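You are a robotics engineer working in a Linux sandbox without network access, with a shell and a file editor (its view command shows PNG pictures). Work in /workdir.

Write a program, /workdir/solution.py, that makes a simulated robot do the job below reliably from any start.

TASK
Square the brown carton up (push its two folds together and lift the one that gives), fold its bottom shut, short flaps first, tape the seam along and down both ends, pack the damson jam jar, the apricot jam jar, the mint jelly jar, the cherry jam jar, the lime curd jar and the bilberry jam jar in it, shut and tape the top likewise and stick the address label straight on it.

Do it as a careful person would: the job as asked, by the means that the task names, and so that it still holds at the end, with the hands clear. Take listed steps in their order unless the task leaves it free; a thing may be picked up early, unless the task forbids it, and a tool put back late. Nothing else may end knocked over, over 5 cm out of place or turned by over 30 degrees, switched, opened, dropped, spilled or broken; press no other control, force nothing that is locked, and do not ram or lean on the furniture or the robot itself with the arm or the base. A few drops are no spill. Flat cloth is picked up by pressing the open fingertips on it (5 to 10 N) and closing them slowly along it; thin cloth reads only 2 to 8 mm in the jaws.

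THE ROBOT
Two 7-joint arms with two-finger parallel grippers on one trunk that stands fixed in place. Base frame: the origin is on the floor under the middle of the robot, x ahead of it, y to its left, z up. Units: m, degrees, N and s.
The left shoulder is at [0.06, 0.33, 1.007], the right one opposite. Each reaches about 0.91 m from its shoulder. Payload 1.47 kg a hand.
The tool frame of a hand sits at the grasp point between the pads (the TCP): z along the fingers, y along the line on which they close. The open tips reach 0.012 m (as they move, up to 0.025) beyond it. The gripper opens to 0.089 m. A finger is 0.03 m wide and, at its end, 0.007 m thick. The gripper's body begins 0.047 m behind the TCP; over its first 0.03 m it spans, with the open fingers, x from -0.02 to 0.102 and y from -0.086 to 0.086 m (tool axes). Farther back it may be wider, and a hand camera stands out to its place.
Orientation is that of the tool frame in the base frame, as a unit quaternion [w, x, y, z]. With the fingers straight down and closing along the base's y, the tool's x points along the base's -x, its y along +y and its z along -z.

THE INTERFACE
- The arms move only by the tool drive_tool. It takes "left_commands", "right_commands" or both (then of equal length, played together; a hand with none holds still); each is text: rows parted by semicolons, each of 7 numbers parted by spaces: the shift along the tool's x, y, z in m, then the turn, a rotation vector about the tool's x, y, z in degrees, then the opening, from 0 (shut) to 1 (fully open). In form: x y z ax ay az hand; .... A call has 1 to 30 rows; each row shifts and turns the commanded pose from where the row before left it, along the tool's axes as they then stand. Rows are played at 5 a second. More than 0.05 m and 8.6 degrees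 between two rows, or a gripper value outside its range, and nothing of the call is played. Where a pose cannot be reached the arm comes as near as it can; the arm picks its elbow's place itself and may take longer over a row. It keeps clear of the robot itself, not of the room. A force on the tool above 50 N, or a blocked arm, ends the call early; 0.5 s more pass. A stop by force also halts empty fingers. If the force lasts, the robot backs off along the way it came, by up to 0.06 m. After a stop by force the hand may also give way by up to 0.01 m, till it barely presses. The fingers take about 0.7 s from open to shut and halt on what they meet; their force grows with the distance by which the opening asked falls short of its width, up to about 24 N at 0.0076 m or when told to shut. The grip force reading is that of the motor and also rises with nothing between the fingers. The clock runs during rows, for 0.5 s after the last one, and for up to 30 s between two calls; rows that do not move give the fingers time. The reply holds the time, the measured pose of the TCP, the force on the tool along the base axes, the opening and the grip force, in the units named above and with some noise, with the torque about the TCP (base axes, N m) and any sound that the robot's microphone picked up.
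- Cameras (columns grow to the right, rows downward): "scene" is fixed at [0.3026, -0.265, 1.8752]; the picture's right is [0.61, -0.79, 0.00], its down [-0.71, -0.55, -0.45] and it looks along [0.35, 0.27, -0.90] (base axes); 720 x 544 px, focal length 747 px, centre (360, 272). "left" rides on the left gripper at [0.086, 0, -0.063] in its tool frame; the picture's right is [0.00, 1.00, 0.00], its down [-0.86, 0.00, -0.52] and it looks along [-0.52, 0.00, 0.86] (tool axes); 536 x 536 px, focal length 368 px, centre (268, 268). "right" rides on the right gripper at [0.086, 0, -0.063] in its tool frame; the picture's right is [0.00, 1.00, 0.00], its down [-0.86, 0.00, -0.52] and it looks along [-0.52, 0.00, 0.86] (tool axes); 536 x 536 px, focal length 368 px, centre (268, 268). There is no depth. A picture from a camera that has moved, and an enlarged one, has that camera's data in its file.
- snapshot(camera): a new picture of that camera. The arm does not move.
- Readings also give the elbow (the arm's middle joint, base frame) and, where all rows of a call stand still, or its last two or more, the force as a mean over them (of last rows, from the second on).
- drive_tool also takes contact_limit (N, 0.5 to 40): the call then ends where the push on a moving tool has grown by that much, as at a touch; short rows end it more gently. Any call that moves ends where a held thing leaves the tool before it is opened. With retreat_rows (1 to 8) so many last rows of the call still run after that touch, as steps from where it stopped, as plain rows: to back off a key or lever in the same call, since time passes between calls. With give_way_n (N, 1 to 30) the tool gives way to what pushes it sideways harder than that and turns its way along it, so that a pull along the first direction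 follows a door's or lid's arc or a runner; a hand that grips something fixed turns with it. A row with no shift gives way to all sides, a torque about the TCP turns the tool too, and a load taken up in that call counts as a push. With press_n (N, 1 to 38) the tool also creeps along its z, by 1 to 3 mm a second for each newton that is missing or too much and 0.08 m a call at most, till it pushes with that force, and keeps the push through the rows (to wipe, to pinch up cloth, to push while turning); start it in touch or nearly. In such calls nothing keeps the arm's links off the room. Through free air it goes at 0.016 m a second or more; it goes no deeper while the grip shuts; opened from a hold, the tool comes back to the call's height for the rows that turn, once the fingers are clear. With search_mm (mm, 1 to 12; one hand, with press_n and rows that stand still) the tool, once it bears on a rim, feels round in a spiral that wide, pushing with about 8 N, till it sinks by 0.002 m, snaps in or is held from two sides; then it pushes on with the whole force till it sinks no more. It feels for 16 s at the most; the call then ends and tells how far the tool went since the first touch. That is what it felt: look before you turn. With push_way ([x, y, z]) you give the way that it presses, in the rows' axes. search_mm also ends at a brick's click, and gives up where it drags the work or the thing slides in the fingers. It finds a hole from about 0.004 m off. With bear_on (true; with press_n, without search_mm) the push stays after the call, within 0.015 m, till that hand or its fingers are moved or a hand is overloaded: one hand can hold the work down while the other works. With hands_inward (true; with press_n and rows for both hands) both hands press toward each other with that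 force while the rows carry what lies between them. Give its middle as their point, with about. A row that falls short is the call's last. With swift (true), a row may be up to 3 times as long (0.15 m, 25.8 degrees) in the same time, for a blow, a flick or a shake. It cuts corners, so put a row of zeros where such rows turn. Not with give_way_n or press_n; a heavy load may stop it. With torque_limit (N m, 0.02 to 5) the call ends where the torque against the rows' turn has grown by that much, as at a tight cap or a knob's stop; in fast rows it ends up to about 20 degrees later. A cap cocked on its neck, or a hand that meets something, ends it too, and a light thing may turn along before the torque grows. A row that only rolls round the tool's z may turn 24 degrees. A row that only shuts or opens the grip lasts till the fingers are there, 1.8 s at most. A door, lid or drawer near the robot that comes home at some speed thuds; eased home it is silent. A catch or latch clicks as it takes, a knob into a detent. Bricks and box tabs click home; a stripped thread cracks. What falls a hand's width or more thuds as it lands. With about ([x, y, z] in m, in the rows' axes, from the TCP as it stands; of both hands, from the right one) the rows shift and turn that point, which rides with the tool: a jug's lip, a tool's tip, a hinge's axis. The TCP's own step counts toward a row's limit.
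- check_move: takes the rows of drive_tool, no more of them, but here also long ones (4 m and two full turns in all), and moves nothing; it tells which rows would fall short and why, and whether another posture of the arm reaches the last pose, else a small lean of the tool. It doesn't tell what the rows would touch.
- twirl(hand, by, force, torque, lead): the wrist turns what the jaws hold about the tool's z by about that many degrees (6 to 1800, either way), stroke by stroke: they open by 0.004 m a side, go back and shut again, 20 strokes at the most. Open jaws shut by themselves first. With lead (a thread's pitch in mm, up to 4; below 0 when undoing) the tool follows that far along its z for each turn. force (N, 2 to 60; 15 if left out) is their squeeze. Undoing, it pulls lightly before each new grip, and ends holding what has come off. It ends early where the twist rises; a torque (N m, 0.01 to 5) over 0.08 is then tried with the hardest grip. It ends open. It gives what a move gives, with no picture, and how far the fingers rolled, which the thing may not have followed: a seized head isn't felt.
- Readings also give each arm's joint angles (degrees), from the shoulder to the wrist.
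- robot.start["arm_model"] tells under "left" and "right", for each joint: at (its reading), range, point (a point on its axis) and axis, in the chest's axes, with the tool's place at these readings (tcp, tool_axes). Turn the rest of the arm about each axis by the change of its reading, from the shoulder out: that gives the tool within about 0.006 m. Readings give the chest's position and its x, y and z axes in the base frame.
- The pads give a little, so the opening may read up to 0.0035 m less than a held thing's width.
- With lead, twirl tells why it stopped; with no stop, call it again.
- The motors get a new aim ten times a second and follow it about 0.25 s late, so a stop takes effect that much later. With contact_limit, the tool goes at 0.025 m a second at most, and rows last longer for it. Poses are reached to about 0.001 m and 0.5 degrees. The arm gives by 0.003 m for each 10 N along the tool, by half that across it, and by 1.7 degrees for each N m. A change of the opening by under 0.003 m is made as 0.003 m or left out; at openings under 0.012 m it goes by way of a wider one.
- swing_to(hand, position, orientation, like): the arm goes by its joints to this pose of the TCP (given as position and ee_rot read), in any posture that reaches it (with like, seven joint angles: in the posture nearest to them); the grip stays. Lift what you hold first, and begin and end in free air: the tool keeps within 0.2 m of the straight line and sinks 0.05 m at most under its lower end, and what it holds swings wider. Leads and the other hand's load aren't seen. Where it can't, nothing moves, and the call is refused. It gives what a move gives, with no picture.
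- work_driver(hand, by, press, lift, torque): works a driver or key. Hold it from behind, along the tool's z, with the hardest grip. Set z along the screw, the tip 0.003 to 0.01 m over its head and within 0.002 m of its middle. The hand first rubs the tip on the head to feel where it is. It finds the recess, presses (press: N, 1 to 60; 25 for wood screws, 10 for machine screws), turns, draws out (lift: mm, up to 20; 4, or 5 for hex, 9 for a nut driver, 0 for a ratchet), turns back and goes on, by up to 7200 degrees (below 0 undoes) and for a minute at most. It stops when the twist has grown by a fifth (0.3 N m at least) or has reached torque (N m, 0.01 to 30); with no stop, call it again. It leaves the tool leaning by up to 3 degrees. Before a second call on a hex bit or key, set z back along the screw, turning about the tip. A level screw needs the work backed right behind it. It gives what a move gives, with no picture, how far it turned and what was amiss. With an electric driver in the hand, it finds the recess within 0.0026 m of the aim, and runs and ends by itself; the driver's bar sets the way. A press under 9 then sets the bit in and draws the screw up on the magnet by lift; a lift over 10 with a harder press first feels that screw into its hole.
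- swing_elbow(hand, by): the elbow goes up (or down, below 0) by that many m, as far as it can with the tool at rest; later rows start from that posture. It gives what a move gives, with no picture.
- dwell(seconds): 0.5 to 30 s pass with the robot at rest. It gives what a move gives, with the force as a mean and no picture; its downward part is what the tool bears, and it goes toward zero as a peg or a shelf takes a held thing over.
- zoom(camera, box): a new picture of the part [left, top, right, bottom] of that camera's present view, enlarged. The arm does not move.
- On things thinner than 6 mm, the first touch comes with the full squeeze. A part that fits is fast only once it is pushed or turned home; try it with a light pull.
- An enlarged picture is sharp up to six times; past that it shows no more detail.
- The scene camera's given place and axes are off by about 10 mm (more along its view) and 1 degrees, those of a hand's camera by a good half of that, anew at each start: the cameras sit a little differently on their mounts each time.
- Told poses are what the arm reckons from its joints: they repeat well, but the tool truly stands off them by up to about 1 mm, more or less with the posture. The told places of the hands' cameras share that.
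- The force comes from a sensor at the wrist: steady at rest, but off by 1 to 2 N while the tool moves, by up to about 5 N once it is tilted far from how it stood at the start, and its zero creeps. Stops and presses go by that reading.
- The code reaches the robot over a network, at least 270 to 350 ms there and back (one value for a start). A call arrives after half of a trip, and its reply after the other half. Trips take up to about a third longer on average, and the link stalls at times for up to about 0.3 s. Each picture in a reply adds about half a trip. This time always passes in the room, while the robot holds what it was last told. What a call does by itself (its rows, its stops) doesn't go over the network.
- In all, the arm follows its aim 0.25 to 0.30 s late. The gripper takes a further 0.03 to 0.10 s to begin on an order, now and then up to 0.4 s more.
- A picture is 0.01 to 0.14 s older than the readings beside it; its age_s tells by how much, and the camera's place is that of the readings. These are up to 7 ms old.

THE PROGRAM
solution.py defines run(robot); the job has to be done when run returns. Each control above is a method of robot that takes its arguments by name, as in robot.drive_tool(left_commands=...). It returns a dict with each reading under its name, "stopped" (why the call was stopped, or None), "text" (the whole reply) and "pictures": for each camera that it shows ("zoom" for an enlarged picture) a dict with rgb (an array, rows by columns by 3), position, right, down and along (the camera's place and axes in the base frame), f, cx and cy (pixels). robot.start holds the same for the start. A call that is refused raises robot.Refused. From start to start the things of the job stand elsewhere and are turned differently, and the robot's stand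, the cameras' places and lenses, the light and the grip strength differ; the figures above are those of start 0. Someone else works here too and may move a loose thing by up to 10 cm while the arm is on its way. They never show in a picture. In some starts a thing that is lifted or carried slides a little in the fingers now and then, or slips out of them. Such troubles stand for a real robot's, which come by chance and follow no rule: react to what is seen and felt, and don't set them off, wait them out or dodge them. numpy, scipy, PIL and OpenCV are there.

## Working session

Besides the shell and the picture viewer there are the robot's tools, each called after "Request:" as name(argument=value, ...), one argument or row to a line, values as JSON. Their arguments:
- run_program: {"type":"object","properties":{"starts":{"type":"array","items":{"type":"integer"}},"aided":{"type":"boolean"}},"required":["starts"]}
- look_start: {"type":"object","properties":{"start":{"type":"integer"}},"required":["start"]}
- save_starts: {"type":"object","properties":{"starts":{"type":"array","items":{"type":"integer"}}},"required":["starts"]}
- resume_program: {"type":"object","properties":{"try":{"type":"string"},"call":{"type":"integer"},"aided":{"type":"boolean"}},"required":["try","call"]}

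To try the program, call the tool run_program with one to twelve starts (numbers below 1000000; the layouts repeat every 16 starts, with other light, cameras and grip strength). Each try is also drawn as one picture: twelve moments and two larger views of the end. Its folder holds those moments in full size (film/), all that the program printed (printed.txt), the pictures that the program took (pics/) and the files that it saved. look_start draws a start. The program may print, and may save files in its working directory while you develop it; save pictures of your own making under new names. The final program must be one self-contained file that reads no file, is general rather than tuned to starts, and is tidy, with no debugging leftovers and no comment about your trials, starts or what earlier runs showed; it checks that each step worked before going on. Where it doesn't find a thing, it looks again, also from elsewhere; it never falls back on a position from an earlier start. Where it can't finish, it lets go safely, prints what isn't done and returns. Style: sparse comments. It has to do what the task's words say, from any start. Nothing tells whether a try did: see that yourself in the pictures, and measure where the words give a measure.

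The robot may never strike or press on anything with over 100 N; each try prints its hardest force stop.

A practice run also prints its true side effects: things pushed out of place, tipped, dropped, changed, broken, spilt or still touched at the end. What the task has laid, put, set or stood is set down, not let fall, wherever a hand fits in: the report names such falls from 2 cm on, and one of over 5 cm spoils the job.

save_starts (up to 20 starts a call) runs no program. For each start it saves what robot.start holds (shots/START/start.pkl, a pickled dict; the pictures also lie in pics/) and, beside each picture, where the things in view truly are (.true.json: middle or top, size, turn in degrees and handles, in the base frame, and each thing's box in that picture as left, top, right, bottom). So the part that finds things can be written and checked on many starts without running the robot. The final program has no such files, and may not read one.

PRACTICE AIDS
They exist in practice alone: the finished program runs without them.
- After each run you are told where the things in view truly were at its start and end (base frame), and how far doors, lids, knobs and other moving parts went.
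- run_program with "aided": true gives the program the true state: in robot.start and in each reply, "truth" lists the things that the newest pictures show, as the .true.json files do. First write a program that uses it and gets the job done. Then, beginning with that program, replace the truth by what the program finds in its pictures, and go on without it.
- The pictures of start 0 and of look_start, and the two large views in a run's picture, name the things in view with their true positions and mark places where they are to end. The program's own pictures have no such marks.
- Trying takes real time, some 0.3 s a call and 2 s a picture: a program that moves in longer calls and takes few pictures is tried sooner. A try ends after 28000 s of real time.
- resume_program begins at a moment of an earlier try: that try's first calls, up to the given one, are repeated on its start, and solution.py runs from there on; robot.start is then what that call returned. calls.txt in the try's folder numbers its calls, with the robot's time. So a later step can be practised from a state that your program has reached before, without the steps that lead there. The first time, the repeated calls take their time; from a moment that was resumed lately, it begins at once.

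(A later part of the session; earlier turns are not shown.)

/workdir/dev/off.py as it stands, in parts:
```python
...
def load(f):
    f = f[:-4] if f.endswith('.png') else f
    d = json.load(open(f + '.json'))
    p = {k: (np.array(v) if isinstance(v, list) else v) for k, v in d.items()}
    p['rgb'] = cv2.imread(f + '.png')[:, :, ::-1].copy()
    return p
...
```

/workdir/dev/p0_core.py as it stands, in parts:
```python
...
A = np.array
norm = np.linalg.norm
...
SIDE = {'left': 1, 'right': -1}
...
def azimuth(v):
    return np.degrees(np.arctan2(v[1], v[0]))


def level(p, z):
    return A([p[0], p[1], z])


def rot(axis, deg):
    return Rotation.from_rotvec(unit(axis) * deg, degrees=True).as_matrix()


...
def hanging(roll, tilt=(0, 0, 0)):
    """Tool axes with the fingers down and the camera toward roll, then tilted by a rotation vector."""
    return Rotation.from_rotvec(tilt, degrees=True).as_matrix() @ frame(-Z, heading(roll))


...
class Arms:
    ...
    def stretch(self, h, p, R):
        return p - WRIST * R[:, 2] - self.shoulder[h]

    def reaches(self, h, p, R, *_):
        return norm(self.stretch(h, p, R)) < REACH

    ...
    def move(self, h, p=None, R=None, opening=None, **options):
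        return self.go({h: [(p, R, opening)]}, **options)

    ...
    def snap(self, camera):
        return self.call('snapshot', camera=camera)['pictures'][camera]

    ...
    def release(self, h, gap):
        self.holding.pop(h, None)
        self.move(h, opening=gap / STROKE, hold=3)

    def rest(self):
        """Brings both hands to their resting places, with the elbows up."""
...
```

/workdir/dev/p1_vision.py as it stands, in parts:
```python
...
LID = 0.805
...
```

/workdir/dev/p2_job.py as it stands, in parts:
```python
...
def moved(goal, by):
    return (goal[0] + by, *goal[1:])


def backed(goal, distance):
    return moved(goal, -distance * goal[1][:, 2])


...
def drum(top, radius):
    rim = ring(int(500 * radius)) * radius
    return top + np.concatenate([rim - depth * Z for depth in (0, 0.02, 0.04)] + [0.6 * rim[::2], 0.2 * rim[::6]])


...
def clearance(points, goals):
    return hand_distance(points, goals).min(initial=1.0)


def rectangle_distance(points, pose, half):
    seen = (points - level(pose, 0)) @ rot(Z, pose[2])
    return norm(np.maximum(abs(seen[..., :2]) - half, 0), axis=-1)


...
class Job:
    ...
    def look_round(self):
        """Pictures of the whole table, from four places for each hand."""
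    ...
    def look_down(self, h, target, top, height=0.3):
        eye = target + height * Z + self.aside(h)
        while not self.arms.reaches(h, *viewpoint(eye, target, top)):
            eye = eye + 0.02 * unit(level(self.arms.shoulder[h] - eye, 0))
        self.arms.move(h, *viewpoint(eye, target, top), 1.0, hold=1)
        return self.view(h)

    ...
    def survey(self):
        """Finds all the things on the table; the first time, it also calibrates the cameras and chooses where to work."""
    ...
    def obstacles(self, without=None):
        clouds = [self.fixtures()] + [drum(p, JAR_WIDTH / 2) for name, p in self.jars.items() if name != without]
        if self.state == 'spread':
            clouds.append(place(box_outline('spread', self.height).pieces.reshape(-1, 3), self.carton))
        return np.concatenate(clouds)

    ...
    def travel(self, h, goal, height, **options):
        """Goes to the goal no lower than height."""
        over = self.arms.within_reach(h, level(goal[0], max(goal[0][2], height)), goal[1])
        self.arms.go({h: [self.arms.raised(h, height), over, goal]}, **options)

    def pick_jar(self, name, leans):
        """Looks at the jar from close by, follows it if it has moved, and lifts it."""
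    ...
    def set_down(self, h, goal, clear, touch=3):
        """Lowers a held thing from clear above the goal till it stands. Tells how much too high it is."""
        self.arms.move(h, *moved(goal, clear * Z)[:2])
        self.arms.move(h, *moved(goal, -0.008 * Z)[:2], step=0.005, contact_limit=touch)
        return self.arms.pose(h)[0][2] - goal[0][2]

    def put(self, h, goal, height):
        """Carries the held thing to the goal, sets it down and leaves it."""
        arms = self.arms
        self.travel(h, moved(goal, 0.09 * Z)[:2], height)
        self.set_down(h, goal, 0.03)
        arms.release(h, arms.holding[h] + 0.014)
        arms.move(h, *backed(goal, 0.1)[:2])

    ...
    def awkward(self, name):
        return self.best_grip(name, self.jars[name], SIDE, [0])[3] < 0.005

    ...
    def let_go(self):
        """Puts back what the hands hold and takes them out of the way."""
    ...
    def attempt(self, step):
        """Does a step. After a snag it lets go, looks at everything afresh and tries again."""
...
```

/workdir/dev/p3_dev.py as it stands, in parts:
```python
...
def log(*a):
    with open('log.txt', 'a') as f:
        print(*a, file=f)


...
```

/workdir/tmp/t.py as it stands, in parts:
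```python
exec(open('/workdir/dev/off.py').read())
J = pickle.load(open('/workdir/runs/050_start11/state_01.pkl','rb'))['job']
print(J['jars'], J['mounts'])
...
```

```bash
cd /workdir/dev; sed -n 431,830p p2_job.py
```

```text
        self.arms.move(h, *moved(goal, clear * Z)[:2])
        self.arms.move(h, *moved(goal, -0.008 * Z)[:2], step=0.005, contact_limit=touch)
        return self.arms.pose(h)[0][2] - goal[0][2]

    def put(self, h, goal, height):
        """Carries the held thing to the goal, sets it down and leaves it."""
        arms = self.arms
        self.travel(h, moved(goal, 0.09 * Z)[:2], height)
        self.set_down(h, goal, 0.03)
        arms.release(h, arms.holding[h] + 0.014)
        arms.move(h, *backed(goal, 0.1)[:2])

    def park(self, name, blocked):
        """Moves the jar to a free place, from where the upright hand can take it later."""
        h, lean = self.pick_jar(name, LEANS)
        spots = self.spots[~blocked]
        spots = spots[[self.arms.reaches(h, level(p, 0.93), hanging(0)) for p in spots]]
        room = KDTree(self.obstacles(name)[:, :2]).query(spots[:, :2])[0]
        merit = np.minimum(room, 0.075) - 0.08 * norm(spots - self.jars[name], axis=1)
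        for k in np.argsort(-merit)[:60]:
            _, goal, _, gap = self.best_grip(name, spots[k], [h], [lean])
            if room[k] > 0.036 and gap > 0.008:
                self.put(h, goal, self.headroom() - 0.035)
                self.jars[name] = level(goal[0], LID)
                return
        raise Snag('there is no free place for the %s jar' % name)

    def awkward(self, name):
        return self.best_grip(name, self.jars[name], SIDE, [0])[3] < 0.005

    def make_room(self):
        """Moves jars that stand in the way or out of easy reach to the sides, and the flat carton clear of the rest."""
        seen = True
        for _ in range(20):
            shift, _, goals, covered = self.plan_squaring()
            covered += [(self.flat, (0.137, 0.205))] * bool(shift.any())
            blocking = self.in_the_way(A(list(self.jars.values())), goals, covered)
            names = [name for name, blocks in zip(self.jars, blocking) if blocks or self.awkward(name)]
            if names:
                ease = lambda name: min(self.best_grip(name, self.jars[name], SIDE, LEANS)[3], 0.012) + 0.01 * abs(self.jars[name][1])
                self.park(max(names, key=ease), self.in_the_way(self.spots, goals, covered, 0.008))
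                seen = False
            elif not seen:
                self.survey()
                seen = True
            elif shift.any():
                self.slide_flat(shift)
                self.survey()
            else:
                return
        raise Snag('there is no room to open the carton')

    def slot(self, name, h):
        """The place in the carton for this jar that leaves the others within reach of their hands."""
        at = seat(self.carton, JAR_GRIP + 0.007)
        slots = [at(A([u, v, 0]), hanging(-90 if v > 0 else 90))[:2] for u, v in SLOTS]
        slots = [s for s in slots if all(norm((s[0] - p)[:2]) > 0.03 for p in self.packed.values())]
        hands = {other: 'left' if p[1] > 0 else 'right' for other, p in self.jars.items()} | {name: h}
        if len(slots) < len(hands):
            raise Snag('there is no room in the carton')
        costs = [[norm(self.arms.stretch(hand, *s)) ** 8 for s in slots] for hand in hands.values()]
        goal = slots[linear_sum_assignment(costs)[1][list(hands).index(name)]]
        for p in self.packed.values():
            apart = level(goal[0] - p, 0)
            goal = moved(goal, unit(apart) * np.clip(0.055 - norm(apart), 0, 0.005))
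        return goal

    def pack(self, name):
        arms = self.arms
        if name in self.packed:
            return
        if self.awkward(name):
            self.park(name, self.in_the_way(self.spots))
        h, _ = self.pick_jar(name, [0])
        goal = self.slot(name, h)
        above = arms.within_reach(h, *moved(goal, 0.19 * Z))
        arms.go({h: [arms.raised(h, 1.0), above]})
        if self.set_down(h, goal, 0.085, 4) > 0.015:
            raise Snag('the %s jar does not go down into the carton' % name)
        arms.release(h, 0.058)
        arms.go({h: [moved(goal, 0.085 * Z), moved(goal, 0.13 * Z), (*above[:2], 1.0)]}, hold=1)
        self.packed[name] = level(goal[0], PACKED_LID)
        del self.jars[name]
        self.follow_packed([self.view(h)])
        arms.move(h, A([0.48, 0.3 * SIDE[h], 1.02]))

    def follow_packed(self, views):
        """Notes where the jars stand in the carton. Tells which of them are not to be seen."""
        lids = [c for view in views for c, _ in find_lids(view, PACKED_LID)]
        missing = []
        for name, p in self.packed.items():
            near = [c for c in lids if norm(c - p) < 0.025]
            if near:
                self.packed[name] = np.median(near, 0)
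            else:
                missing.append(name)
        return missing

    def check_packing(self):
        self.arms.rest()
        above = self.look_down('left', level(self.carton, PACKED_LID), X, 0.34)
        missing = self.follow_packed([above] + self.find_carton())
        missing += [name for name, p in self.packed.items() if rectangle_distance(p, self.carton, (LONG, WIDE)) > 0]
        if missing:
            raise Snag('the %s jar does not stand in the carton' % missing[0])

    # The carton

    def slide_flat(self, shift):
        arms = self.arms
        press = lambda gap: touch(level(self.flat, TABLE + 0.008), Z, hanging(0), 0.8, gap)
        self.travel('left', press(0.025), 0.92)
        arms.move('left', *press(-0.002), step=0.005, hold=1)
        arms.move('left', *arms.shifted('left', shift), step=0.008, hold=1)
        arms.move('left', *arms.shifted('left', 0.15 * Z))

    def square(self):
        arms = self.arms
        self.make_room()
        advance = self.plan_squaring()[1]
        ready, steps, _, end = squaring(self.flat, advance, self.work[0])
        arms.both([{h: arms.within_reach(h, *moved(goal, 0.2 * Z)) for h, goal in ready.items()},
                   {h: moved(goal, 0.06 * Z) for h, goal in ready.items()}])
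        if arms.both([ready], contact_limit=8):
            raise Snag('something is in the way at the folds')
        arms.both(steps[:1], step=0.005)
        arms.check_clasp(6)
        arms.both(steps[1:])
        # Bent well past square, the walls spring back to square.
        arc = lambda angle: 0.17 * A([0, -cos(angle), sin(angle)])
        bent = lambda angle, lift=0.0: moved(steps[-1]['right'], arc(angle) - arc(104) + lift * Z)
        left = steps[-1]['left']
        arms.go({'left': [moved(left, A([0, 0.02, 0.015])), moved(left, A([0, 0.04, 0.06])), moved(left, A([0, 0.16, 0.2]))],
                 'right': [bent(108), bent(110), bent(112)]}, step=0.02)
        arms.go({'right': [bent(120), bent(128)]}, step=0.012)
        arms.go({'right': [bent(135), bent(142), bent(150)]}, step=0.004, contact_limit=10)
        arms.go({'right': [bent(angle, 0.0003 * (140 - angle)) for angle in range(130, 70, -10)] +
                          [moved(bent(80), A([0, -0.03, 0.08]))]}, step=0.012)
        self.carton, self.height, self.state = end - [0, 0.115, 0], LYING, 'tube'

    def stand_up(self):
        """Takes the lying tube between the fingertips and stands it on its top flaps."""
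        arms = self.arms
        start, end = self.carton, A([self.work[0] - 0.025, 0.03, 0])
        lying = lambda squeeze, lift=0.0, tilt=28: pair(seat(start, LYING + lift), clasp(0.122, 0, tilt, squeeze, 1))
        standing = lambda squeeze, lift=0.0: pair(seat(end, ON_FLAPS + lift, rot(Y, 90)), clasp(0.122, 0, 0, squeeze, 1))
        arms.both([lying(-0.03, 0.16), lying(-0.03, 0.02), lying(-0.02)])
        arms.both([lying(0.005)], step=0.008, hold=2)
        arms.check_clasp(3)
        arms.both([lying(0.005, 0.12, 15)], step=0.02)
        arms.both([pair(seat(start + k * (end - start), LYING + 0.12, rot(Y, 90 * k)), clasp(0.122, 0, 15 * (1 - k), 0.005, 1))
                   for k in np.linspace(0, 1, 16)[1:]])
        arms.both([standing(0.005, 0.012)], step=0.02)
        arms.both([standing(0.005, 0.001)], step=0.004, hold=1)
        arms.both([standing(-0.02)], step=0.008)
        arms.both([standing(-0.04, 0.05), standing(-0.06, 0.2)])
        self.carton, self.height, self.state = end - [0, 0, 90], ON_FLAPS, 'open'

    def bend(self, action, before, after):
        """Brings the flaps from one state into the next, and checks that they stay so."""
        if self.state == before:
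            action()
            self.state = after
        views = self.find_carton()
        self.state = max((after, before), key=lambda state: box_outline(state, self.height).fit(views, self.carton, 0.004, 1)[1])
        if self.state == before:
            raise Snag('the flaps have sprung back')

    def spread_flaps(self):
        """Takes the long flaps, brings the carton to the work place by them, and bends them outward."""
        arms = self.arms
        start = self.carton
        astray = norm((start - self.work)[:2]) > 0.015 or abs(start[2] - WORK_YAW) > 5
        end = self.work if astray else start
        leans = (30, -8 if start[2] < -50 else 10)
        at = seat(start, self.height)
        above = pair(at, flap_pinches(0, 0.6, leans, 0.06))
        arms.both([{h: moved(goal, A([0, 0.12 * SIDE[h], 0.02])) for h, goal in above.items()}, above])
        arms.both([pair(at, flap_pinches(0, 0.6, leans))], step=0.02)
        if astray:
            arms.both([pair(at, flap_pinches(0, 0, leans))], hold=4)
            arms.both([pair(seat(start + k * (end - start), self.height + 0.012), flap_pinches(0, 0, leans)) for k in np.linspace(0, 1, 16)])
            at = seat(end, self.height)
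            arms.both([pair(at, flap_pinches(0, 0, leans))], step=0.006, hold=1)
        arms.both([pair(at, flap_pinches(angle, 0.15, leans)) for angle in np.r_[0, 0, 0:76:6.25, 75:34:-8]])
        arms.both([pair(at, flap_pinches(35, 0.5, leans, beyond)) for beyond in (0, 0, 0.06)], step=0.02)
        self.carton = end

    def fold(self):
        """Folds the short flaps in and the long ones over them."""
        arms = self.arms
        at = seat(self.carton, self.height)
        near = lambda goal, *by: at(*moved(goal, A(by)))
        ready = short_flap_pushes(0, 0.02)
        arms.both([{'left': near(ready['left'], -0.03, 0.1, 0.07), 'right': near(ready['right'], -0.02, -0.12, 0.12)},
                   {'left': near(ready['left'], 0, 0, 0.05), 'right': near(ready['right'], -0.02, 0, 0.04)}, pair(at, ready)])
        arms.both([pair(at, short_flap_pushes(angle)) for angle in np.linspace(0, 97, 14)], hold=1)
        held = short_flap_pushes(97)
        long = lambda h, *angles: [at(*long_flap_push(h, angle)) for angle in angles]
        first, second = long_flap_push('right', -38, 0.02), long_flap_push('left', -38, 0.02)
        arms.go({'right': [near(held['right'], -0.06, 0, 0.04), near((held['right'][0], first[1]), -0.08, -0.22, 0.06),
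                           near(first, 0, -0.04, 0.01), at(*first)] + long('right', *range(-35, 81, 10), 80)})
        arms.go({'left': [at(*backed(held['left'], 0.12)), near(second, 0, 0.05, 0.13), near(second, 0, 0.04, 0.01), at(*second)],
                 'right': long('right', 80, 90, 93, 93)})
        arms.go({'left': long('left', *range(-35, 86, 10), 92)}, hold=1)
        arms.go({h: long(h, 80, 70, 60, 50, 40, 30) + [near(long_flap_push(h, 30), 0, 0.08 * s, 0.08)] for h, s in SIDE.items()})

    def turn_over(self):
        arms = self.arms
        start, end = self.carton, self.work
        lifted = 0.94

        def grasp(k, z, squeeze):
            """The hands after share k of the half turn, with the gripped point at height z."""
            pose, turn = start + k * (end - start), rot(Y, -180 * k)
            return pair(seat(pose, z, turn), clasp(WIDE, 0, 40 * (1 - 2 * k), squeeze, -1))
        low, high = ON_FLAPS - 0.02, UPRIGHT + 0.02
        arms.both([grasp(0, 1.05, -0.08), grasp(0, low + 0.03, -0.025), grasp(0, low, -0.02)])
        arms.both([grasp(0, low, 0.005)], step=0.008, hold=2)
        arms.check_clasp(3)
        arms.both([grasp(0, lifted, 0.005)], step=0.02)
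        arms.both([grasp(k, lifted, 0.005) for k in np.linspace(0, 1, 30)[1:]])
        arms.both([grasp(1, high + 0.015, 0.005)], step=0.02)
        arms.both([grasp(1, high, 0.005)], step=0.004, hold=1)
        arms.both([grasp(1, high, -0.02)], step=0.008)
        arms.both([grasp(1, high + 0.04, -0.03), grasp(1, 1.0, -0.07)])
        self.carton, self.height, self.state = end, UPRIGHT, 'open'

    # Taping

    def take_gun(self):
        """Lifts the tape gun. Gives a function that checks that it still sits in the fingers as it was gripped."""
        arms = self.arms
        for _ in range(3):
            view = self.look_down('right', place([[-0.16, 0.032, 0.78]], self.gun)[0], heading(self.gun[2]))
            seen = find_gun([view])
            if seen is None:
                raise Snag('the tape gun is not where it was')
            shift, self.gun = norm((seen - self.gun)[:2]), seen
            if shift < 0.02:
                break
        goal = *gun_grip(self.gun), 0.6
        arms.go({'right': [moved(goal, 0.12 * Z), moved(goal, 0.045 * Z)]})
        if arms.move('right', *goal, contact_limit=6):
            raise Snag('something is in the way of the tape gun')
        arms.grip('right', 0.022)
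        self.gun_home = self.gun if self.gun_home is None else self.gun_home
        view = self.view('right')
        gauge = hub_gauge(view, self.gun)
        rim = gauge(view)
        if np.ptp(np.sort(rim)[1:-1]) > 0.005:
            raise Snag('the tape gun is held in the wrong place')
        arms.move('right', goal[0] + 0.08 * Z, step=0.02)

        def check_seat():
            if np.sort(abs(gauge(self.view('right')) - rim))[-2] > 0.003:
                raise Snag('the tape gun has slid in the fingers')
        return check_seat

    def tape(self):
        """The left hand holds the flaps down while the right one rolls the tape up the far end, along and down."""
        arms = self.arms
        arms.rest()
        roller = Roller(arms, self.carton, self.height)
        front, side = rot(Y, -35) @ hanging(0), rot(X, -35) @ hanging(-90)
        hold = lambda u, R, opening, gap: roller.at(*touch(A([u, 0, HIGH]), Z, R, opening, gap))
        aside = 0.15 * roller.axes[:, 1]
        check_seat = self.take_gun()
        try:
            arms.move('right', *roller.beside, hold=1)
            check_seat()
            arms.move('left', *hold(-0.06, front, 1, 0.11))
            arms.go({'left': [hold(-0.06, front, o, gap) for o, gap in ((1, 0.06), (0.9, 0.03), (0.6, 0.01), (0.4, -0.006))]}, step=0.008)
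            roller.come()
            check_seat()
            roller.climb()
            self.state = 'shut'
            arms.go({'left': [hold(-0.07, front, 0.4, 0.04), moved(hold(-0.07, front, 0.5, 0.06), aside), moved(hold(0.02, side, 0.5, 0.06), aside)]})
            roller.roll((-0.02, HIGH, 90, 35))
            roller.roll((-0.095, HIGH, 90, 57))
            arms.go({'left': [hold(0.02, side, 0.5, gap) for gap in (0.04, 0.01, 0.002, -0.007)]}, hold=1)
            roller.descend()
        finally:
            if 'right' in arms.holding:
                roller.leave()
                self.gun = self.gun_home
                self.put('right', gun_grip(self.gun), 0.86)
        arms.go({'left': [hold(0.02, side, 0.5, 0.02), moved(hold(0.02, side, 0.5, 0.12), aside)]})
        arms.rest()
        if taped_share(self.find_carton(), self.carton, self.height + HIGH) < 0.9 or roller.torn:
            raise Snag('the tape does not cover the seam')

    # The label

    def thumb(self, along, gap):
        """The shut right hand on the label, so far from its far end."""
        return seat(self.carton, self.height)(*touch(LABEL_END - along * X, Z, rot(X, 20) @ hanging(0), 0, gap))

    def press_label(self, along):
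        arms = self.arms
        arms.go({'right': [self.thumb(along, gap) for gap in (0.03, 0.015, 0.006)]}, hold=1)
        if not arms.move('right', *self.thumb(along, -0.012), step=0.0015, contact_limit=4):
            raise Snag('the carton is not under the label')
        arms.move('right', *arms.shifted('right', -0.002 * Z))

    def lay_label(self):
        """Takes the label by its overhanging third and lays it on the carton, far end first."""
        arms = self.arms
        arms.rest()
        seen, whiteness = find_label([self.look_down('left', level(self.label, FEEDER_TOP), X, 0.26)])
        if whiteness < 0.9:
            raise Snag('the label is not where it was')
        self.label = seen
        tab = rot(Y, 32)

        def pinch(hinge, swing, opening=None):
            """The hand on the label's near third, whose crease lies at hinge."""
            R = tab @ rot(Z, swing) @ frame(X, Y)
            return hinge - 0.021 * tab[:, 0] - tip(0) * R[:, 2], R, opening
        feeder, crease = seat(self.label, FEEDER_TOP), -0.019 * X
        peeling = [crease + [-0.02, 0, 0.02], crease + [-0.07, 0, 0.05], crease + [-0.07, 0, 0.17]]
        for swing in (0, 20, -20, 40, -40, 55):
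            way = [feeder(*pinch(hinge, swing)) for hinge in [crease - 0.05 * X] + peeling]
            if min(norm(arms.stretch('left', *goal[:2])) for goal in way) > 0.25:
                break
        self.travel('left', feeder(*pinch(crease + [-0.05, 0, 0.01], swing, 0.6)), 0.93)
        arms.move('left', *feeder(*pinch(crease, swing)), step=0.01)
        arms.move('left', opening=0, hold=4)
        arms.go({'left': way[1:]}, step=0.012)
        at = seat(self.carton, self.height)
        laying = lambda angle, lift=0.0: at(*pinch(LABEL_END + 0.076 * A([-cos(angle), 0, sin(angle)]) + lift * Z, swing))
        self.travel('left', laying(63, 0.025), 1.0, hold=2)
        arms.go({'left': [laying(63, -0.002)] + [laying(angle) for angle in range(58, 0, -7)]}, step=0.008, hold=1)
        self.travel('right', moved(self.thumb(0.02, 0.04), -0.1 * Y), 0.95)
        self.press_label(0.02)
        arms.move('left', opening=0.14, hold=3)
        end, back = arms.aim['left'][0], -rot(Z, self.carton[2]) @ tab[:, 0]
        arms.move('left', end + 0.03 * back, step=0.005)
        arms.go({'left': [(end + 0.06 * back,), (end + 0.06 * back + [0.04, 0.2, 0.1], hanging(90))]})

    def seen_label(self):
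        """The label's pose, if it lies on the carton."""
        middle = seat(self.carton, self.height)(LABEL_END - 0.057 * X, np.eye(3))[0]
        self.arms.rest()
        seen, whiteness = find_label([self.look_down('left', middle, X)], middle[2], middle)
        self.arms.rest()
        return seen if whiteness > 0.9 else None

    def stick_label(self):
        arms = self.arms
        laid = self.retries and self.seen_label() is not None
        if not laid:
            self.lay_label()
        for along in (0.057, 0.095) + (0.02,) * bool(laid):
            arms.move('right', *arms.shifted('right', 0.03 * Z))
            self.press_label(along)
        arms.move('right', *arms.shifted('right', 0.08 * Z))
        seen = self.seen_label()
        if seen is None or abs(wrap(seen[2] - self.carton[2], 180)) > 8:
            raise Snag('the label does not lie straight on the carton')

    # The whole job

    def let_go(self):
        """Puts back what the hands hold and takes them out of the way."""
        arms = self.arms
        idle = [h for h in SIDE if h not in arms.holding]
        if idle:
            arms.go({h: [(None, None, min(1, arms.gap(h) / STROKE + 0.15))] for h in idle}, hold=3)
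            arms.go({h: [arms.within_reach(h, *moved(backed(arms.aim[h], 0.04), up * Z)) for up in (0, 0.08)] for h in idle}, step=0.02)
        for h in list(arms.holding):
            self.put(h, arms.taken[h], 1.05)
        arms.rest()

    def attempt(self, step):
        """Does a step. After a snag it lets go, looks at everything afresh and tries again."""
        for self.retries in range(5):
            try:
                if self.retries and step != self.survey:
                    self.survey()
                return step()
            except Snag as snag:
                trouble = snag
                self.let_go()
        raise trouble

    def steps(self):
        spread, fold = partial(self.bend, self.spread_flaps, 'open', 'spread'), partial(self.bend, self.fold, 'spread', 'folded')
        jobs = {'square the carton up': [self.survey, self.square, self.find_carton],
                'fold the bottom shut': [self.stand_up, self.find_carton, spread, fold],
                'tape the bottom': [self.tape],
                'turn the carton over': [self.turn_over, self.find_carton, spread],
                **{'pack the %s jar' % name: [partial(self.pack, name)] for name in JARS},
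                'shut the top': [self.check_packing, fold],
                'tape the top': [self.tape],
                'stick the label on': [self.stick_label]}
        return [(name, step) for name, steps in jobs.items() for step in steps]
```

```bash
cd /workdir/dev; cat p3_dev.py; cat b.sh mk.sh lg.sh; cat x3.py; cat off.py; cat cal.py; ls /workdir/runs | tail -20
```

```text
import glob, os, pickle, sys, time, traceback, json
RESUME = None
FIRST, LAST = 0, 99
#CONFIG
LOG = []


def fmt(v, k=3):
    return ' '.join('%.*f' % (k, x) for x in v)


def log(*a):
    with open('log.txt', 'a') as f:
        print(*a, file=f)


def truth_line(T):
    s = []
    for n, t in T.items():
        if 'now' in t:
            w = n.split()[2:]
            s.append('%s%s=%.0f' % (w[0][0].upper(), w[1][0], t['now']))
    s.sort()
    if 'brown carton inside' in T: s.append('in %s yaw %s' % (T['brown carton inside']['top'], T['brown carton inside']['yaw']))
    if 'red tape gun' in T and T['red tape gun']['centre'][2] > 0.775: s.append('gun %s tilt %s' % (T['red tape gun']['centre'], T['red tape gun']['tilt']))
    if 'brown carton' in T: s.append('tilt %s' % T['brown carton'].get('tilt'))
    return ' '.join(s)


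_call = Arms.call
def call(self, name, **kw):
    self.n = CALLS[0] = getattr(self, 'n', 0) + 1
    who = [f.name + ':' + str(f.lineno) for f in traceback.extract_stack()[:-1] if f.name not in ('go', 'move', 'both', 'snap', 'view', 'run', '<listcomp>', '<lambda>')][-2:]
    try:
        r = _call(self, name, **kw)
    except Exception as e:
        log('[%d]' % self.n, name, who, 'REFUSED', str(e)[:200]); raise
    L = self.last
    s = '[%d t=%.0f] %s %s' % (self.n, L['clock'], name[:5], '<'.join(who[::-1]))
    if name == 'snapshot':
        T = {t['name']: t for t in r.get('truth', [])}
        self.truth = T
        s += ' ' + kw['camera'] + ' ' + truth_line(T)
        if T: json.dump(T, open('truth_%03d.json' % self.n, 'w'))
    else:
        for h in SIDE:
            if h + '_commands' in kw or kw.get('hand') == h or norm(self.force(h)) > 7:
                s += ' | %s %s F(%s) T(%s) o=%.1f J(%s)' % (h[0].upper(), fmt(L[h + '_position']), fmt(self.force(h), 1), fmt(L[h + '_torque'], 2), 1000 * self.gap(h), fmt(L[h + '_joint angles'], 0))
        known = ('clock', 'left_', 'right_', 'chest', 'left joints', 'right joints')
        s += ' ' + ' '.join('TOUCH' if 'as much as was asked' in l else l[:170] for l in r['text'].split('\n') if l and not l.startswith(known))
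    log(s)
    return r
Arms.call = call


def true_carton(job, state, hands):
    T = job.arms.truth
    t = T['brown carton inside']
    if state == 'tube':
        yaw = wrap(t['yaw'] + 90)
        return np.r_[place([[0.045, 0, 0]], [*t['top'][:2], yaw])[0, :2], yaw]
    return np.r_[t['top'][:2], job.carton[2] + wrap(t['yaw'] - job.carton[2], 180)]


_find = Job.find_carton
def find_carton(self):
    state = self.state
    expected = self.carton.copy()
    try:
        return _find(self)
    finally:
        try: true = true_carton(self, state, SIDE)
        except Exception: true = self.carton
        log('CARTON', state, self.arms.n, 2, 'height', self.height, 'expected', fmt(expected), 'true', fmt(true), 'err', fmt((self.carton - true) * [1000, 1000, 1], 1))
Job.find_carton = find_carton
_init = Snag.__init__
def snag_init(self, *a):
    _init(self, *a); f = traceback.extract_stack()[-2]
    log('SNAG', a, f.name, f.lineno); print('snag', CALLS[0], *a)
Snag.__init__ = snag_init
CALLS = [0]
def logged(name):
    f = globals()[name]
    def g(*a, **k):
        r = f(*a, **k); log('VISION', name, np.array2string(np.hstack(r), precision=3) if r is not None and not isinstance(r, float) and (not isinstance(r, tuple) or r[0] is not None) else r); return r
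    globals()[name] = g
for _n in ('find_tube', 'taped_share', 'find_label', 'find_flat', 'find_gun'): logged(_n)


_fp = Job.follow_packed
def follow_packed(self, views):
    seen = [[c for c, _ in find_lids(v, PACKED_LID)] for v in views]
    r = _fp(self, views)
    log('PACKED', [sum(any(norm(c - p) < 0.025 for c in s) for s in seen) for p in self.packed.values()], r, ' '.join('%.0f,%.0f' % tuple(1000 * ((p - level(self.carton, 0)) @ rot(Z, self.carton[2]))[:2]) for p in self.packed.values()))
    return r
Job.follow_packed = follow_packed
_hg = hub_gauge
GAUGE = [None]
def hub_gauge(view, gun):
    g = _hg(view, gun); r0 = g(view); log('HUB0', fmt(1000 * r0, 1))
    def h(v):
        r = g(v); log('HUB %.1f' % (1000 * np.sort(abs(r - r0))[-2])); return r
    GAUGE[0] = h
    return h
_lv = Roller.leave
def leave(self):
    _lv(self); log('OFFSET', fmt(1000 * self.offset, 1), self.step); GAUGE[0](View(self.arms.snap('right'), 'right', 0.022, np.zeros(6)))
Roller.leave = leave
#EXTRA

def run(robot):
    job = Job(robot)
    first = 0
    if robot.start['clock'] > 0:
        for f in glob.glob('/workdir/runs/*/state_*.pkl'):
            if '/%03d_' % RESUME in f:
                d = pickle.load(open(f, 'rb'))
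                if norm(A(d['at']) - np.r_[robot.start['left_position'], robot.start['right_position']]) < 0.001 and abs(d['clock'] - robot.start['clock']) < 3:
                    job.__dict__.update(d['job']); job.arms.aim, job.arms.n, first = d['aim'], d['n'], d['k']
        assert first, 'no state'
    for k, (name, step) in list(enumerate(job.steps()))[first:LAST + 1]:
        L = job.arms.last
        pickle.dump(dict(job={a: b for a, b in job.__dict__.items() if a != 'arms'}, aim=job.arms.aim, n=getattr(job.arms, 'n', 0), k=k,
                         at=np.r_[L['left_position'], L['right_position']], clock=L['clock']), open('state_%02d.pkl' % k, 'wb'))
        log('=== STEP', k, name, getattr(step, '__name__', ''), 'after call', getattr(job.arms, 'n', 0))
        try:
            job.attempt(step) if hasattr(job, 'attempt') else step()
        except Exception as e:
            log(traceback.format_exc())
            print('FAILED step', k, name, repr(e)[:200], 'call', job.arms.n)
            job.arms.snap('scene')
            return
    job.arms.snap('scene')
    print('done', job.arms.last['clock'])
#!/bin/bash
# b.sh "config line" [extra.py] : dev build
cd /workdir/dev; sed "s/^#CONFIG/$1/" p3_dev.py | sed "/^#EXTRA/r ${2:-/dev/null}" | cat p0_core.py p1_vision.py p2_job.py - > /workdir/solution.py; python3 -m py_compile /workdir/solution.py
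#!/bin/bash
# usage: mk.sh file1 file2 ...
cd /workdir/dev; cat "$@" > /workdir/solution.py; python3 -m py_compile /workdir/solution.py
#!/bin/bash
# lg.sh run start from to [J|T]: compact log
awk -v a=$3 -v b=$4 '/^\[/{n=substr($1,2)+0} n>=a && n<=b' /workdir/runs/$(printf %03d $1)_start$2/log.txt | grep -v '^  ' | sed -E 's/<<module>:[0-9]+//; s/<attempt:[0-9]+//; s/ drive / /; s/; the commanded pose.*//' | { if [[ "$5" != *J* ]]; then sed -E 's/ J\([^)]*\)//g'; else cat; fi; } | { if [[ "$5" != *T* ]]; then sed -E 's/ T\([^)]*\)//g'; else cat; fi; } | cut -c1-260


def tilt_now(job):
    job.arms.snap('scene'); t = job.arms.truth.get('red tape gun')
    return '%s/%.0f' % (t['tilt'], 1000 * t['centre'][2]) if t else '?'

def run(robot):
    job = Job(robot); arms = job.arms
    job.survey()
    for a, lean in TRIES:
        view = job.look_down('right', place([[-0.16, 0.032, 0.78]], job.gun)[0], heading(job.gun[2]))
        job.gun = find_gun([view])
        goal = place([[a, 0.032, 0.773]], job.gun)[0], rot(Z, job.gun[2]) @ rot(Y, -lean) @ hanging(0), 0.6
        arms.go({'right': [moved(goal, 0.12 * Z), goal]})
        arms.grip('right', 0.022)
        arms.move('right', goal[0] + 0.12 * Z, step=0.02, hold=5)
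        s = tilt_now(job)
        arms.move('right', hold=25)
        print(a, lean, 'grip', arms.last['right_grip_force'], s, tilt_now(job), fmt(arms.last['right_torque'], 2))
        arms.snap('right')
        arms.move('right', goal[0] + 0.002 * Z, step=0.02, hold=2)
        arms.release('right', 0.05)
        arms.move('right', goal[0] + 0.12 * Z)
TRIES = [(-0.203, 0), (-0.203, 0), (-0.196, 0), (-0.203, 20), (-0.203, -15), (-0.203, 0)]
import json, glob, pickle, sys, time, os
for _f in ('p0_core.py', 'p1_vision.py'):
    if os.path.exists('/workdir/dev/' + _f): exec(open('/workdir/dev/' + _f).read())
np.set_printoptions(precision=4, suppress=True, linewidth=160)
def load(f):
    f = f[:-4] if f.endswith('.png') else f
    d = json.load(open(f + '.json'))
    p = {k: (np.array(v) if isinstance(v, list) else v) for k, v in d.items()}
    p['rgb'] = cv2.imread(f + '.png')[:, :, ::-1].copy()
    return p
def things(s):
    T = {}
    for f in glob.glob('/workdir/shots/%d/pics/*.true.json' % (s % 16)):
        for t in json.load(open(f))['things']: T[t['name']] = t
    return T
def montage(ims, cols, out='/workdir/tmp/a.png'):
    h, w = max(i.shape[0] for i in ims), max(i.shape[1] for i in ims)
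    rows = (len(ims) + cols - 1) // cols
    M = np.zeros((rows * h, cols * w, 3), np.uint8)
    for k, i in enumerate(ims):
        i = np.clip(i, 0, 255).astype(np.uint8)
        if i.ndim == 2: i = np.dstack([i] * 3)
        M[k // cols * h:k // cols * h + i.shape[0], k % cols * w:k % cols * w + i.shape[1]] = i
    cv2.imwrite(out, M[:, :, ::-1])
exec(open('/workdir/dev/off.py').read())
import re
def run_views(run):
    """all hand pictures with their truth, in order"""
    pics = sorted(glob.glob(run + '/pics/*_left.png') + glob.glob(run + '/pics/*_right.png'))
    pics = [p for p in pics if not os.path.basename(p).startswith('000')]
    snaps = [(int(m[1]), m[2], m[3]) for m in re.finditer(r'^\[(\d+) t=\d+\] snaps (\S+) (left|right)', open(run + '/log.txt').read(), re.M)]
    out = []
    for p, (n, who, hand) in zip(pics, snaps):
        f = run + '/truth_%03d.json' % n
        out.append((p, n, who, hand, json.load(open(f)) if os.path.exists(f) else {}))
    return out
if __name__ == '__main__':
  for run in sys.argv[1:]:
    run = '/workdir/runs/' + run
    vs = run_views(run)
    views = [View(load(p), hand, 0.0888, np.zeros(6)) for p, n, who, hand, T in vs[:8]]
    T = {}
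    for v in vs[:8]: T.update(v[4])
    true = {n: A([*t['centre'][:2], LID]) for n, t in T.items() if 'jar' in n}
    obs = []
    for view in views:
        for c, hue in find_lids(view):
            n = min(true, key=lambda n: norm(true[n] - c))
            if norm(true[n] - c) < 0.04: obs.append((view, view.project(c), true[n]))
    leeway = np.tile([0.006] * 3 + [0.012] * 3, 2)
    def miss(q):
        for view in views: view.remount(q[:6] if view.hand == 'left' else q[6:])
        return np.concatenate([(v.on_plane(uv, LID) - p)[:2] / 0.0005 for v, uv, p in obs] + [0.2 * q / leeway])
    r = least_squares(miss, np.zeros(12), x_scale=leeway)
    for v in views: v.remount(np.zeros(6))
    m = fit_mounts(views)
    print(os.path.basename(run), len(obs), 'true', (1000 * r.x).round(0), 'rms %.1f' % (0.5 * np.std(r.fun[:-12])), '\n   cal ', (1000 * np.r_[m['left'], m['right']]).round(0), 'err', np.round(1000 * np.max([norm(v.on_plane(uv, LID) - p) for v, uv, p in obs]), 1), 'f', views[0].f, views[1].f)
050_start11
050_start13
050_start14
050_start15
050_start28
050_start55
051_start10
051_start11
051_start13
051_start28
051_start52
051_start55
052_start100
052_start101
052_start102
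052_start103
052_start104
052_start105
052_start106
052_start107
```

View /workdir/tmp/a.png

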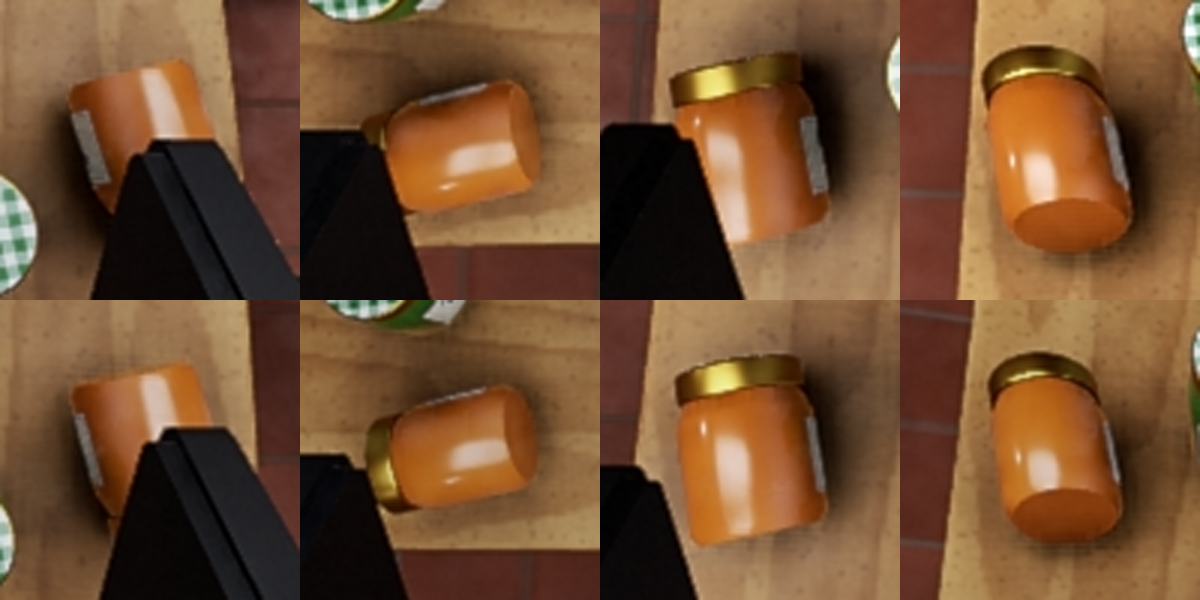

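```bash
cd /workdir/dev; python3 -c "
import pickle
d=pickle.load(open('/workdir/shots/0/start.pkl','rb'))
for j in d['arm_model']['left']['joints'] if 'joints' in d['arm_model']['left'] else d['arm_model']['left']: print(j)
"; cat fake.py | head -60; cat kin.py | head -80; nproc; cat /workdir/runs/052_start105/truth_3[2-3]*.json | python3 -c "
import sys,re
s=sys.stdin.read()
print(re.findall(r'\"apricot jam jar\": \{[^}]*\}',s)[:2])"
```

```text
at
range
point
axis
slides
tcp
tool_axes
import traceback, sys
for _f in ('p0_core.py', 'p1_vision.py', 'p2_job.py'):
    exec(compile(open('/workdir/dev/' + _f).read().replace('felt = (arms', 'felt = push #'), _f, 'exec'))
print(hanging(-90)[:, 1])
class Fake:
    class Refused(Exception): pass
    def __init__(s):
        s.p = {h: (A([0.42, 0.33 * k, 1.12]), hanging(0), 1.0) for h, k in SIDE.items()}
        s.t = 0; s.start = s.reply(); s.worst = {}
    def reply(s):
        r = {'chest position': [0, 0, 1.007], 'text': 'heard: rip snap', 'stopped': None, 'clock': s.t}
        for h, (p, R, o) in s.p.items():
            x, y, z, w = Rotation.from_matrix(R).as_quat()
            r.update({h + '_position': p, h + '_ee_rot': [w, x, y, z], h + '_opening': o * STROKE, h + '_wrist_force': [0, 0, 0], h + '_joint angles': [0] * 7})
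        return r
    def drive_tool(s, **kw):
        who = [f.name + ':' + str(f.lineno) for f in traceback.extract_stack()[:-1] if f.filename == 'p2_job.py'][:1]
        for h in SIDE:
            if h + '_commands' not in kw: continue
            p, R, o = s.p[h]; ds = []
            rows = kw[h + '_commands'].split(';')
            for row in rows:
                v = A(row.split(), float)
                assert norm(v[:3]) < 0.05 and norm(v[3:6]) < 8.6 and 0 <= v[6] <= 1, (who, v)
                p = p + R @ v[:3]; R = R @ Rotation.from_rotvec(v[3:6], degrees=True).as_matrix(); o = v[6]
                ds.append(norm(p - WRIST * R[:, 2] - [0.06, 0.33 * SIDE[h], 1.007]))
            s.p[h] = p, R, o
            if max(ds) > 0.68 or min(ds) < 0.24: print('   ', who, h, '%.3f %.3f' % (min(ds), max(ds)))
        s.t += len(rows) / 5 + 0.9
        return s.reply()
Arms.grip = lambda self, h, w: self.move(h, opening=0.1, hold=4)
for x in (0.555, 0.6):
    print('x', x)
    job = Job(Fake())
    job.work = A([x, 0.01, WORK_YAW]); job.gun = A([0.77, -0.45, 0]); job.label = A([0.63, 0.385, 0])
    job.carton, job.height = A([x + 0.008, -0.09, 0]), LYING
    def find_carton(state, hands=SIDE):
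        job.look_at_carton(hands)
        if state == 'folded' and job.height > 0.8: job.carton = job.carton + [0.008, 0.007, 5]
    job.find_carton = find_carton
    job.view = lambda h: None
    find_gun = lambda v: job.gun
    find_label = lambda v: (job.label, 2)
    job.arms.force = lambda h: np.zeros(3)
    for name in ('stand_up', 'spread_flaps', 'fold', 'tape', 'turn_over', 'spread_flaps', 'fold', 'tape', 'stick_label'):
        print(name, round(job.arms.robot.t))
        if name != 'tape' or len(sys.argv) > 1: getattr(job, name)()
    job.carton = job.work
    for u, v in SLOTS:
        g = seat(job.carton, JAR_GRIP + 0.005)(A([u, v, 0]), hanging(-90 if v > 0 else 90))
        print((u, v), ['%.3f' % norm(job.arms.stretch(h, *g[:2])) for h in SIDE])
import numpy as np, pickle
from scipy.spatial.transform import Rotation as Rot
d=pickle.load(open('/workdir/shots/0/start.pkl','rb'))
for h in ['left','right']:
    m=d['arm_model'][h]
    pts=np.array(m['point']);ax=np.array(m['axis']);at=np.radians(m['at'])
    R=np.eye(3);t=np.zeros(3)
    print(h)
    for i in range(7):
        p=R@pts[i]+t;a=R@ax[i]
        print(np.round(p,4),np.round(a,3))
        Q=Rot.from_rotvec(a*-at[i]).as_matrix()
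        R=Q@R;t=Q@(t-p)+p
    print(np.round(R@m['tcp']+t,4),np.round(R@np.array(m['tool_axes']).T,3), np.round(R@np.array(m['tool_axes']),3))
2
['"apricot jam jar": {"name": "apricot jam jar", "centre": [0.413, 0.444, 0.765], "size": [0.05, 0.05, 0.065], "yaw": -167.0, "tilt": 90, "foot_top_z": [0.73, 0.8]}', '"apricot jam jar": {"name": "apricot jam jar", "centre": [0.413, 0.444, 0.765], "size": [0.05, 0.05, 0.065], "yaw": -167.0, "tilt": 90, "foot_top_z": [0.73, 0.8]}']
```

```bash
cd /workdir/dev; python3 -c "
import pickle
d=pickle.load(open('/workdir/shots/0/start.pkl','rb'))
print(d['arm_model']['left']['range'], d['arm_model']['right']['range'])
"; python3 kin.py | head -10
for f in p0_core p1_vision p2_job; do cp $f.py $f.v5; done
cat > p4_run.py <<'EOF'


def run(robot):
    job = Job(robot)
    steps = job.steps()
    for k, (_, step) in enumerate(steps):
        try:
            job.attempt(step)
        except (Snag, robot.Refused) as trouble:
            print('Stopped: %s. Not done: %s.' % (trouble, ', '.join(dict.fromkeys(name for name, _ in steps[k:]))))
            return
    print('The carton is packed, taped and labelled.')
EOF
cat > x4.py <<'EOF'


def run(robot):
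    job = Job(robot); arms = job.arms
    job.survey()
    rng = np.random.default_rng(int(1e4 * abs(job.gun[0])))
    lying = {}
    covered = [(job.flat, (0.137, 0.205))]
    for name in list(job.jars):
        if job.awkward(name): continue
        try:
            h, _ = job.pick_jar(name, [0])
        except Snag:
            job.let_go(); continue
        spots = job.spots[rectangle_distance(job.spots, job.flat, (0.137, 0.205)) > 0.06]
        spots = spots[[arms.reaches(h, level(p, 0.93) + 0.05 * X, hanging(0)) and SIDE[h] * p[1] > 0.1 for p in spots]]
        cloud = np.concatenate([job.obstacles(name)] + [drum(p, 0.05) for p in lying.values()])
        room = KDTree(cloud[:, :2]).query(spots[:, :2])[0]
        best = None
        for k in np.argsort(-np.minimum(room, 0.09) + 0.01 * rng.random(len(room)))[:60]:
            for _ in range(6):
                out = azimuth(spots[k] - arms.shoulder[h])
                R = rot(Z, out + rng.uniform(-100, 100)) @ rot(Y, rng.choice([-52, -52, 38])) @ hanging(0)
                goal = level(spots[k], 0.803), R, 0.85
                if arms.reaches(h, goal[0] + 0.1 * Z, R) and norm(arms.stretch(h, *goal[:2])) > 0.3 and clearance(cloud, [goal, backed(goal, 0.05)]) > 0.015 and spots[k][0] > job.spots[:, 0].min() + 0.03:
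                    best = goal; break
            if best: break
        if not best:
            job.put(h, arms.taken[h], 0.92); continue
        try:
            job.travel(h, moved(best, 0.05 * Z)[:2], 0.92)
            job.set_down(h, best, 0.01)
            arms.release(h, 0.08)
            arms.move(h, *backed(best, 0.1)[:2])
        except Snag:
            job.let_go()
        lying[name] = level(best[0], LID); del job.jars[name]
    job.look_round()
    arms.snap('scene')
    T = dict(arms.truth)
    for n, t in T.items():
        if 'jar' in n:
            log('JAR', t)
            if t.get('tilt', 0) > 45 and t['centre'][2] > 0.74:
                h = 'left' if t['centre'][1] > 0 else 'right'
                job.look_down(h, A(t['centre']) - 0.02 * X, X, 0.22)
                job.look_down(h, A(t['centre']) - 0.02 * X, X, 0.3)
    arms.rest()
    arms.snap('scene')
    L = arms.last
    job.jars.update(lying)
    pickle.dump(dict(job={a: b for a, b in job.__dict__.items() if a != 'arms'}, aim=job.arms.aim, n=arms.n, k=1,
                     at=np.r_[L['left_position'], L['right_position']], clock=L['clock']), open('state_01.pkl', 'wb'))
    print(arms.n, [n[:4] for n, t in T.items() if 'jar' in n and t.get('tilt', 0) > 45])
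EOF
./mk.sh p0_core.py p1_vision.py p2_job.py p3_dev.py x4.py
```

```text
[[-175.0, 175.0], [-116.0, 118.0], [-175.0, 175.0], [-3.0, 181.0], [-175.0, 175.0], [-95.0, 178.0], [-175.0, 175.0]] [[-175.0, 175.0], [-116.0, 118.0], [-175.0, 175.0], [-3.0, 181.0], [-175.0, 175.0], [-95.0, 178.0], [-175.0, 175.0]]
left
[0.06 0.33 0.  ] [ 0.  0. -1.]
[0.06 0.33 0.  ] [-0.  1.  0.]
[0.06  0.33  0.293] [ 0. -0. -1.]
[0.1125 0.33   0.293 ] [0. 1. 0.]
[0.035  0.33   0.6355] [ 0.  0. -1.]
[0.035  0.33   0.6355] [0. 1. 0.]
[-0.041   0.33    0.7325] [-0.  0. -1.]
[-0.041   0.33    0.8823] [[-1. -0.  0.]
 [ 0. -1. -0.]
```

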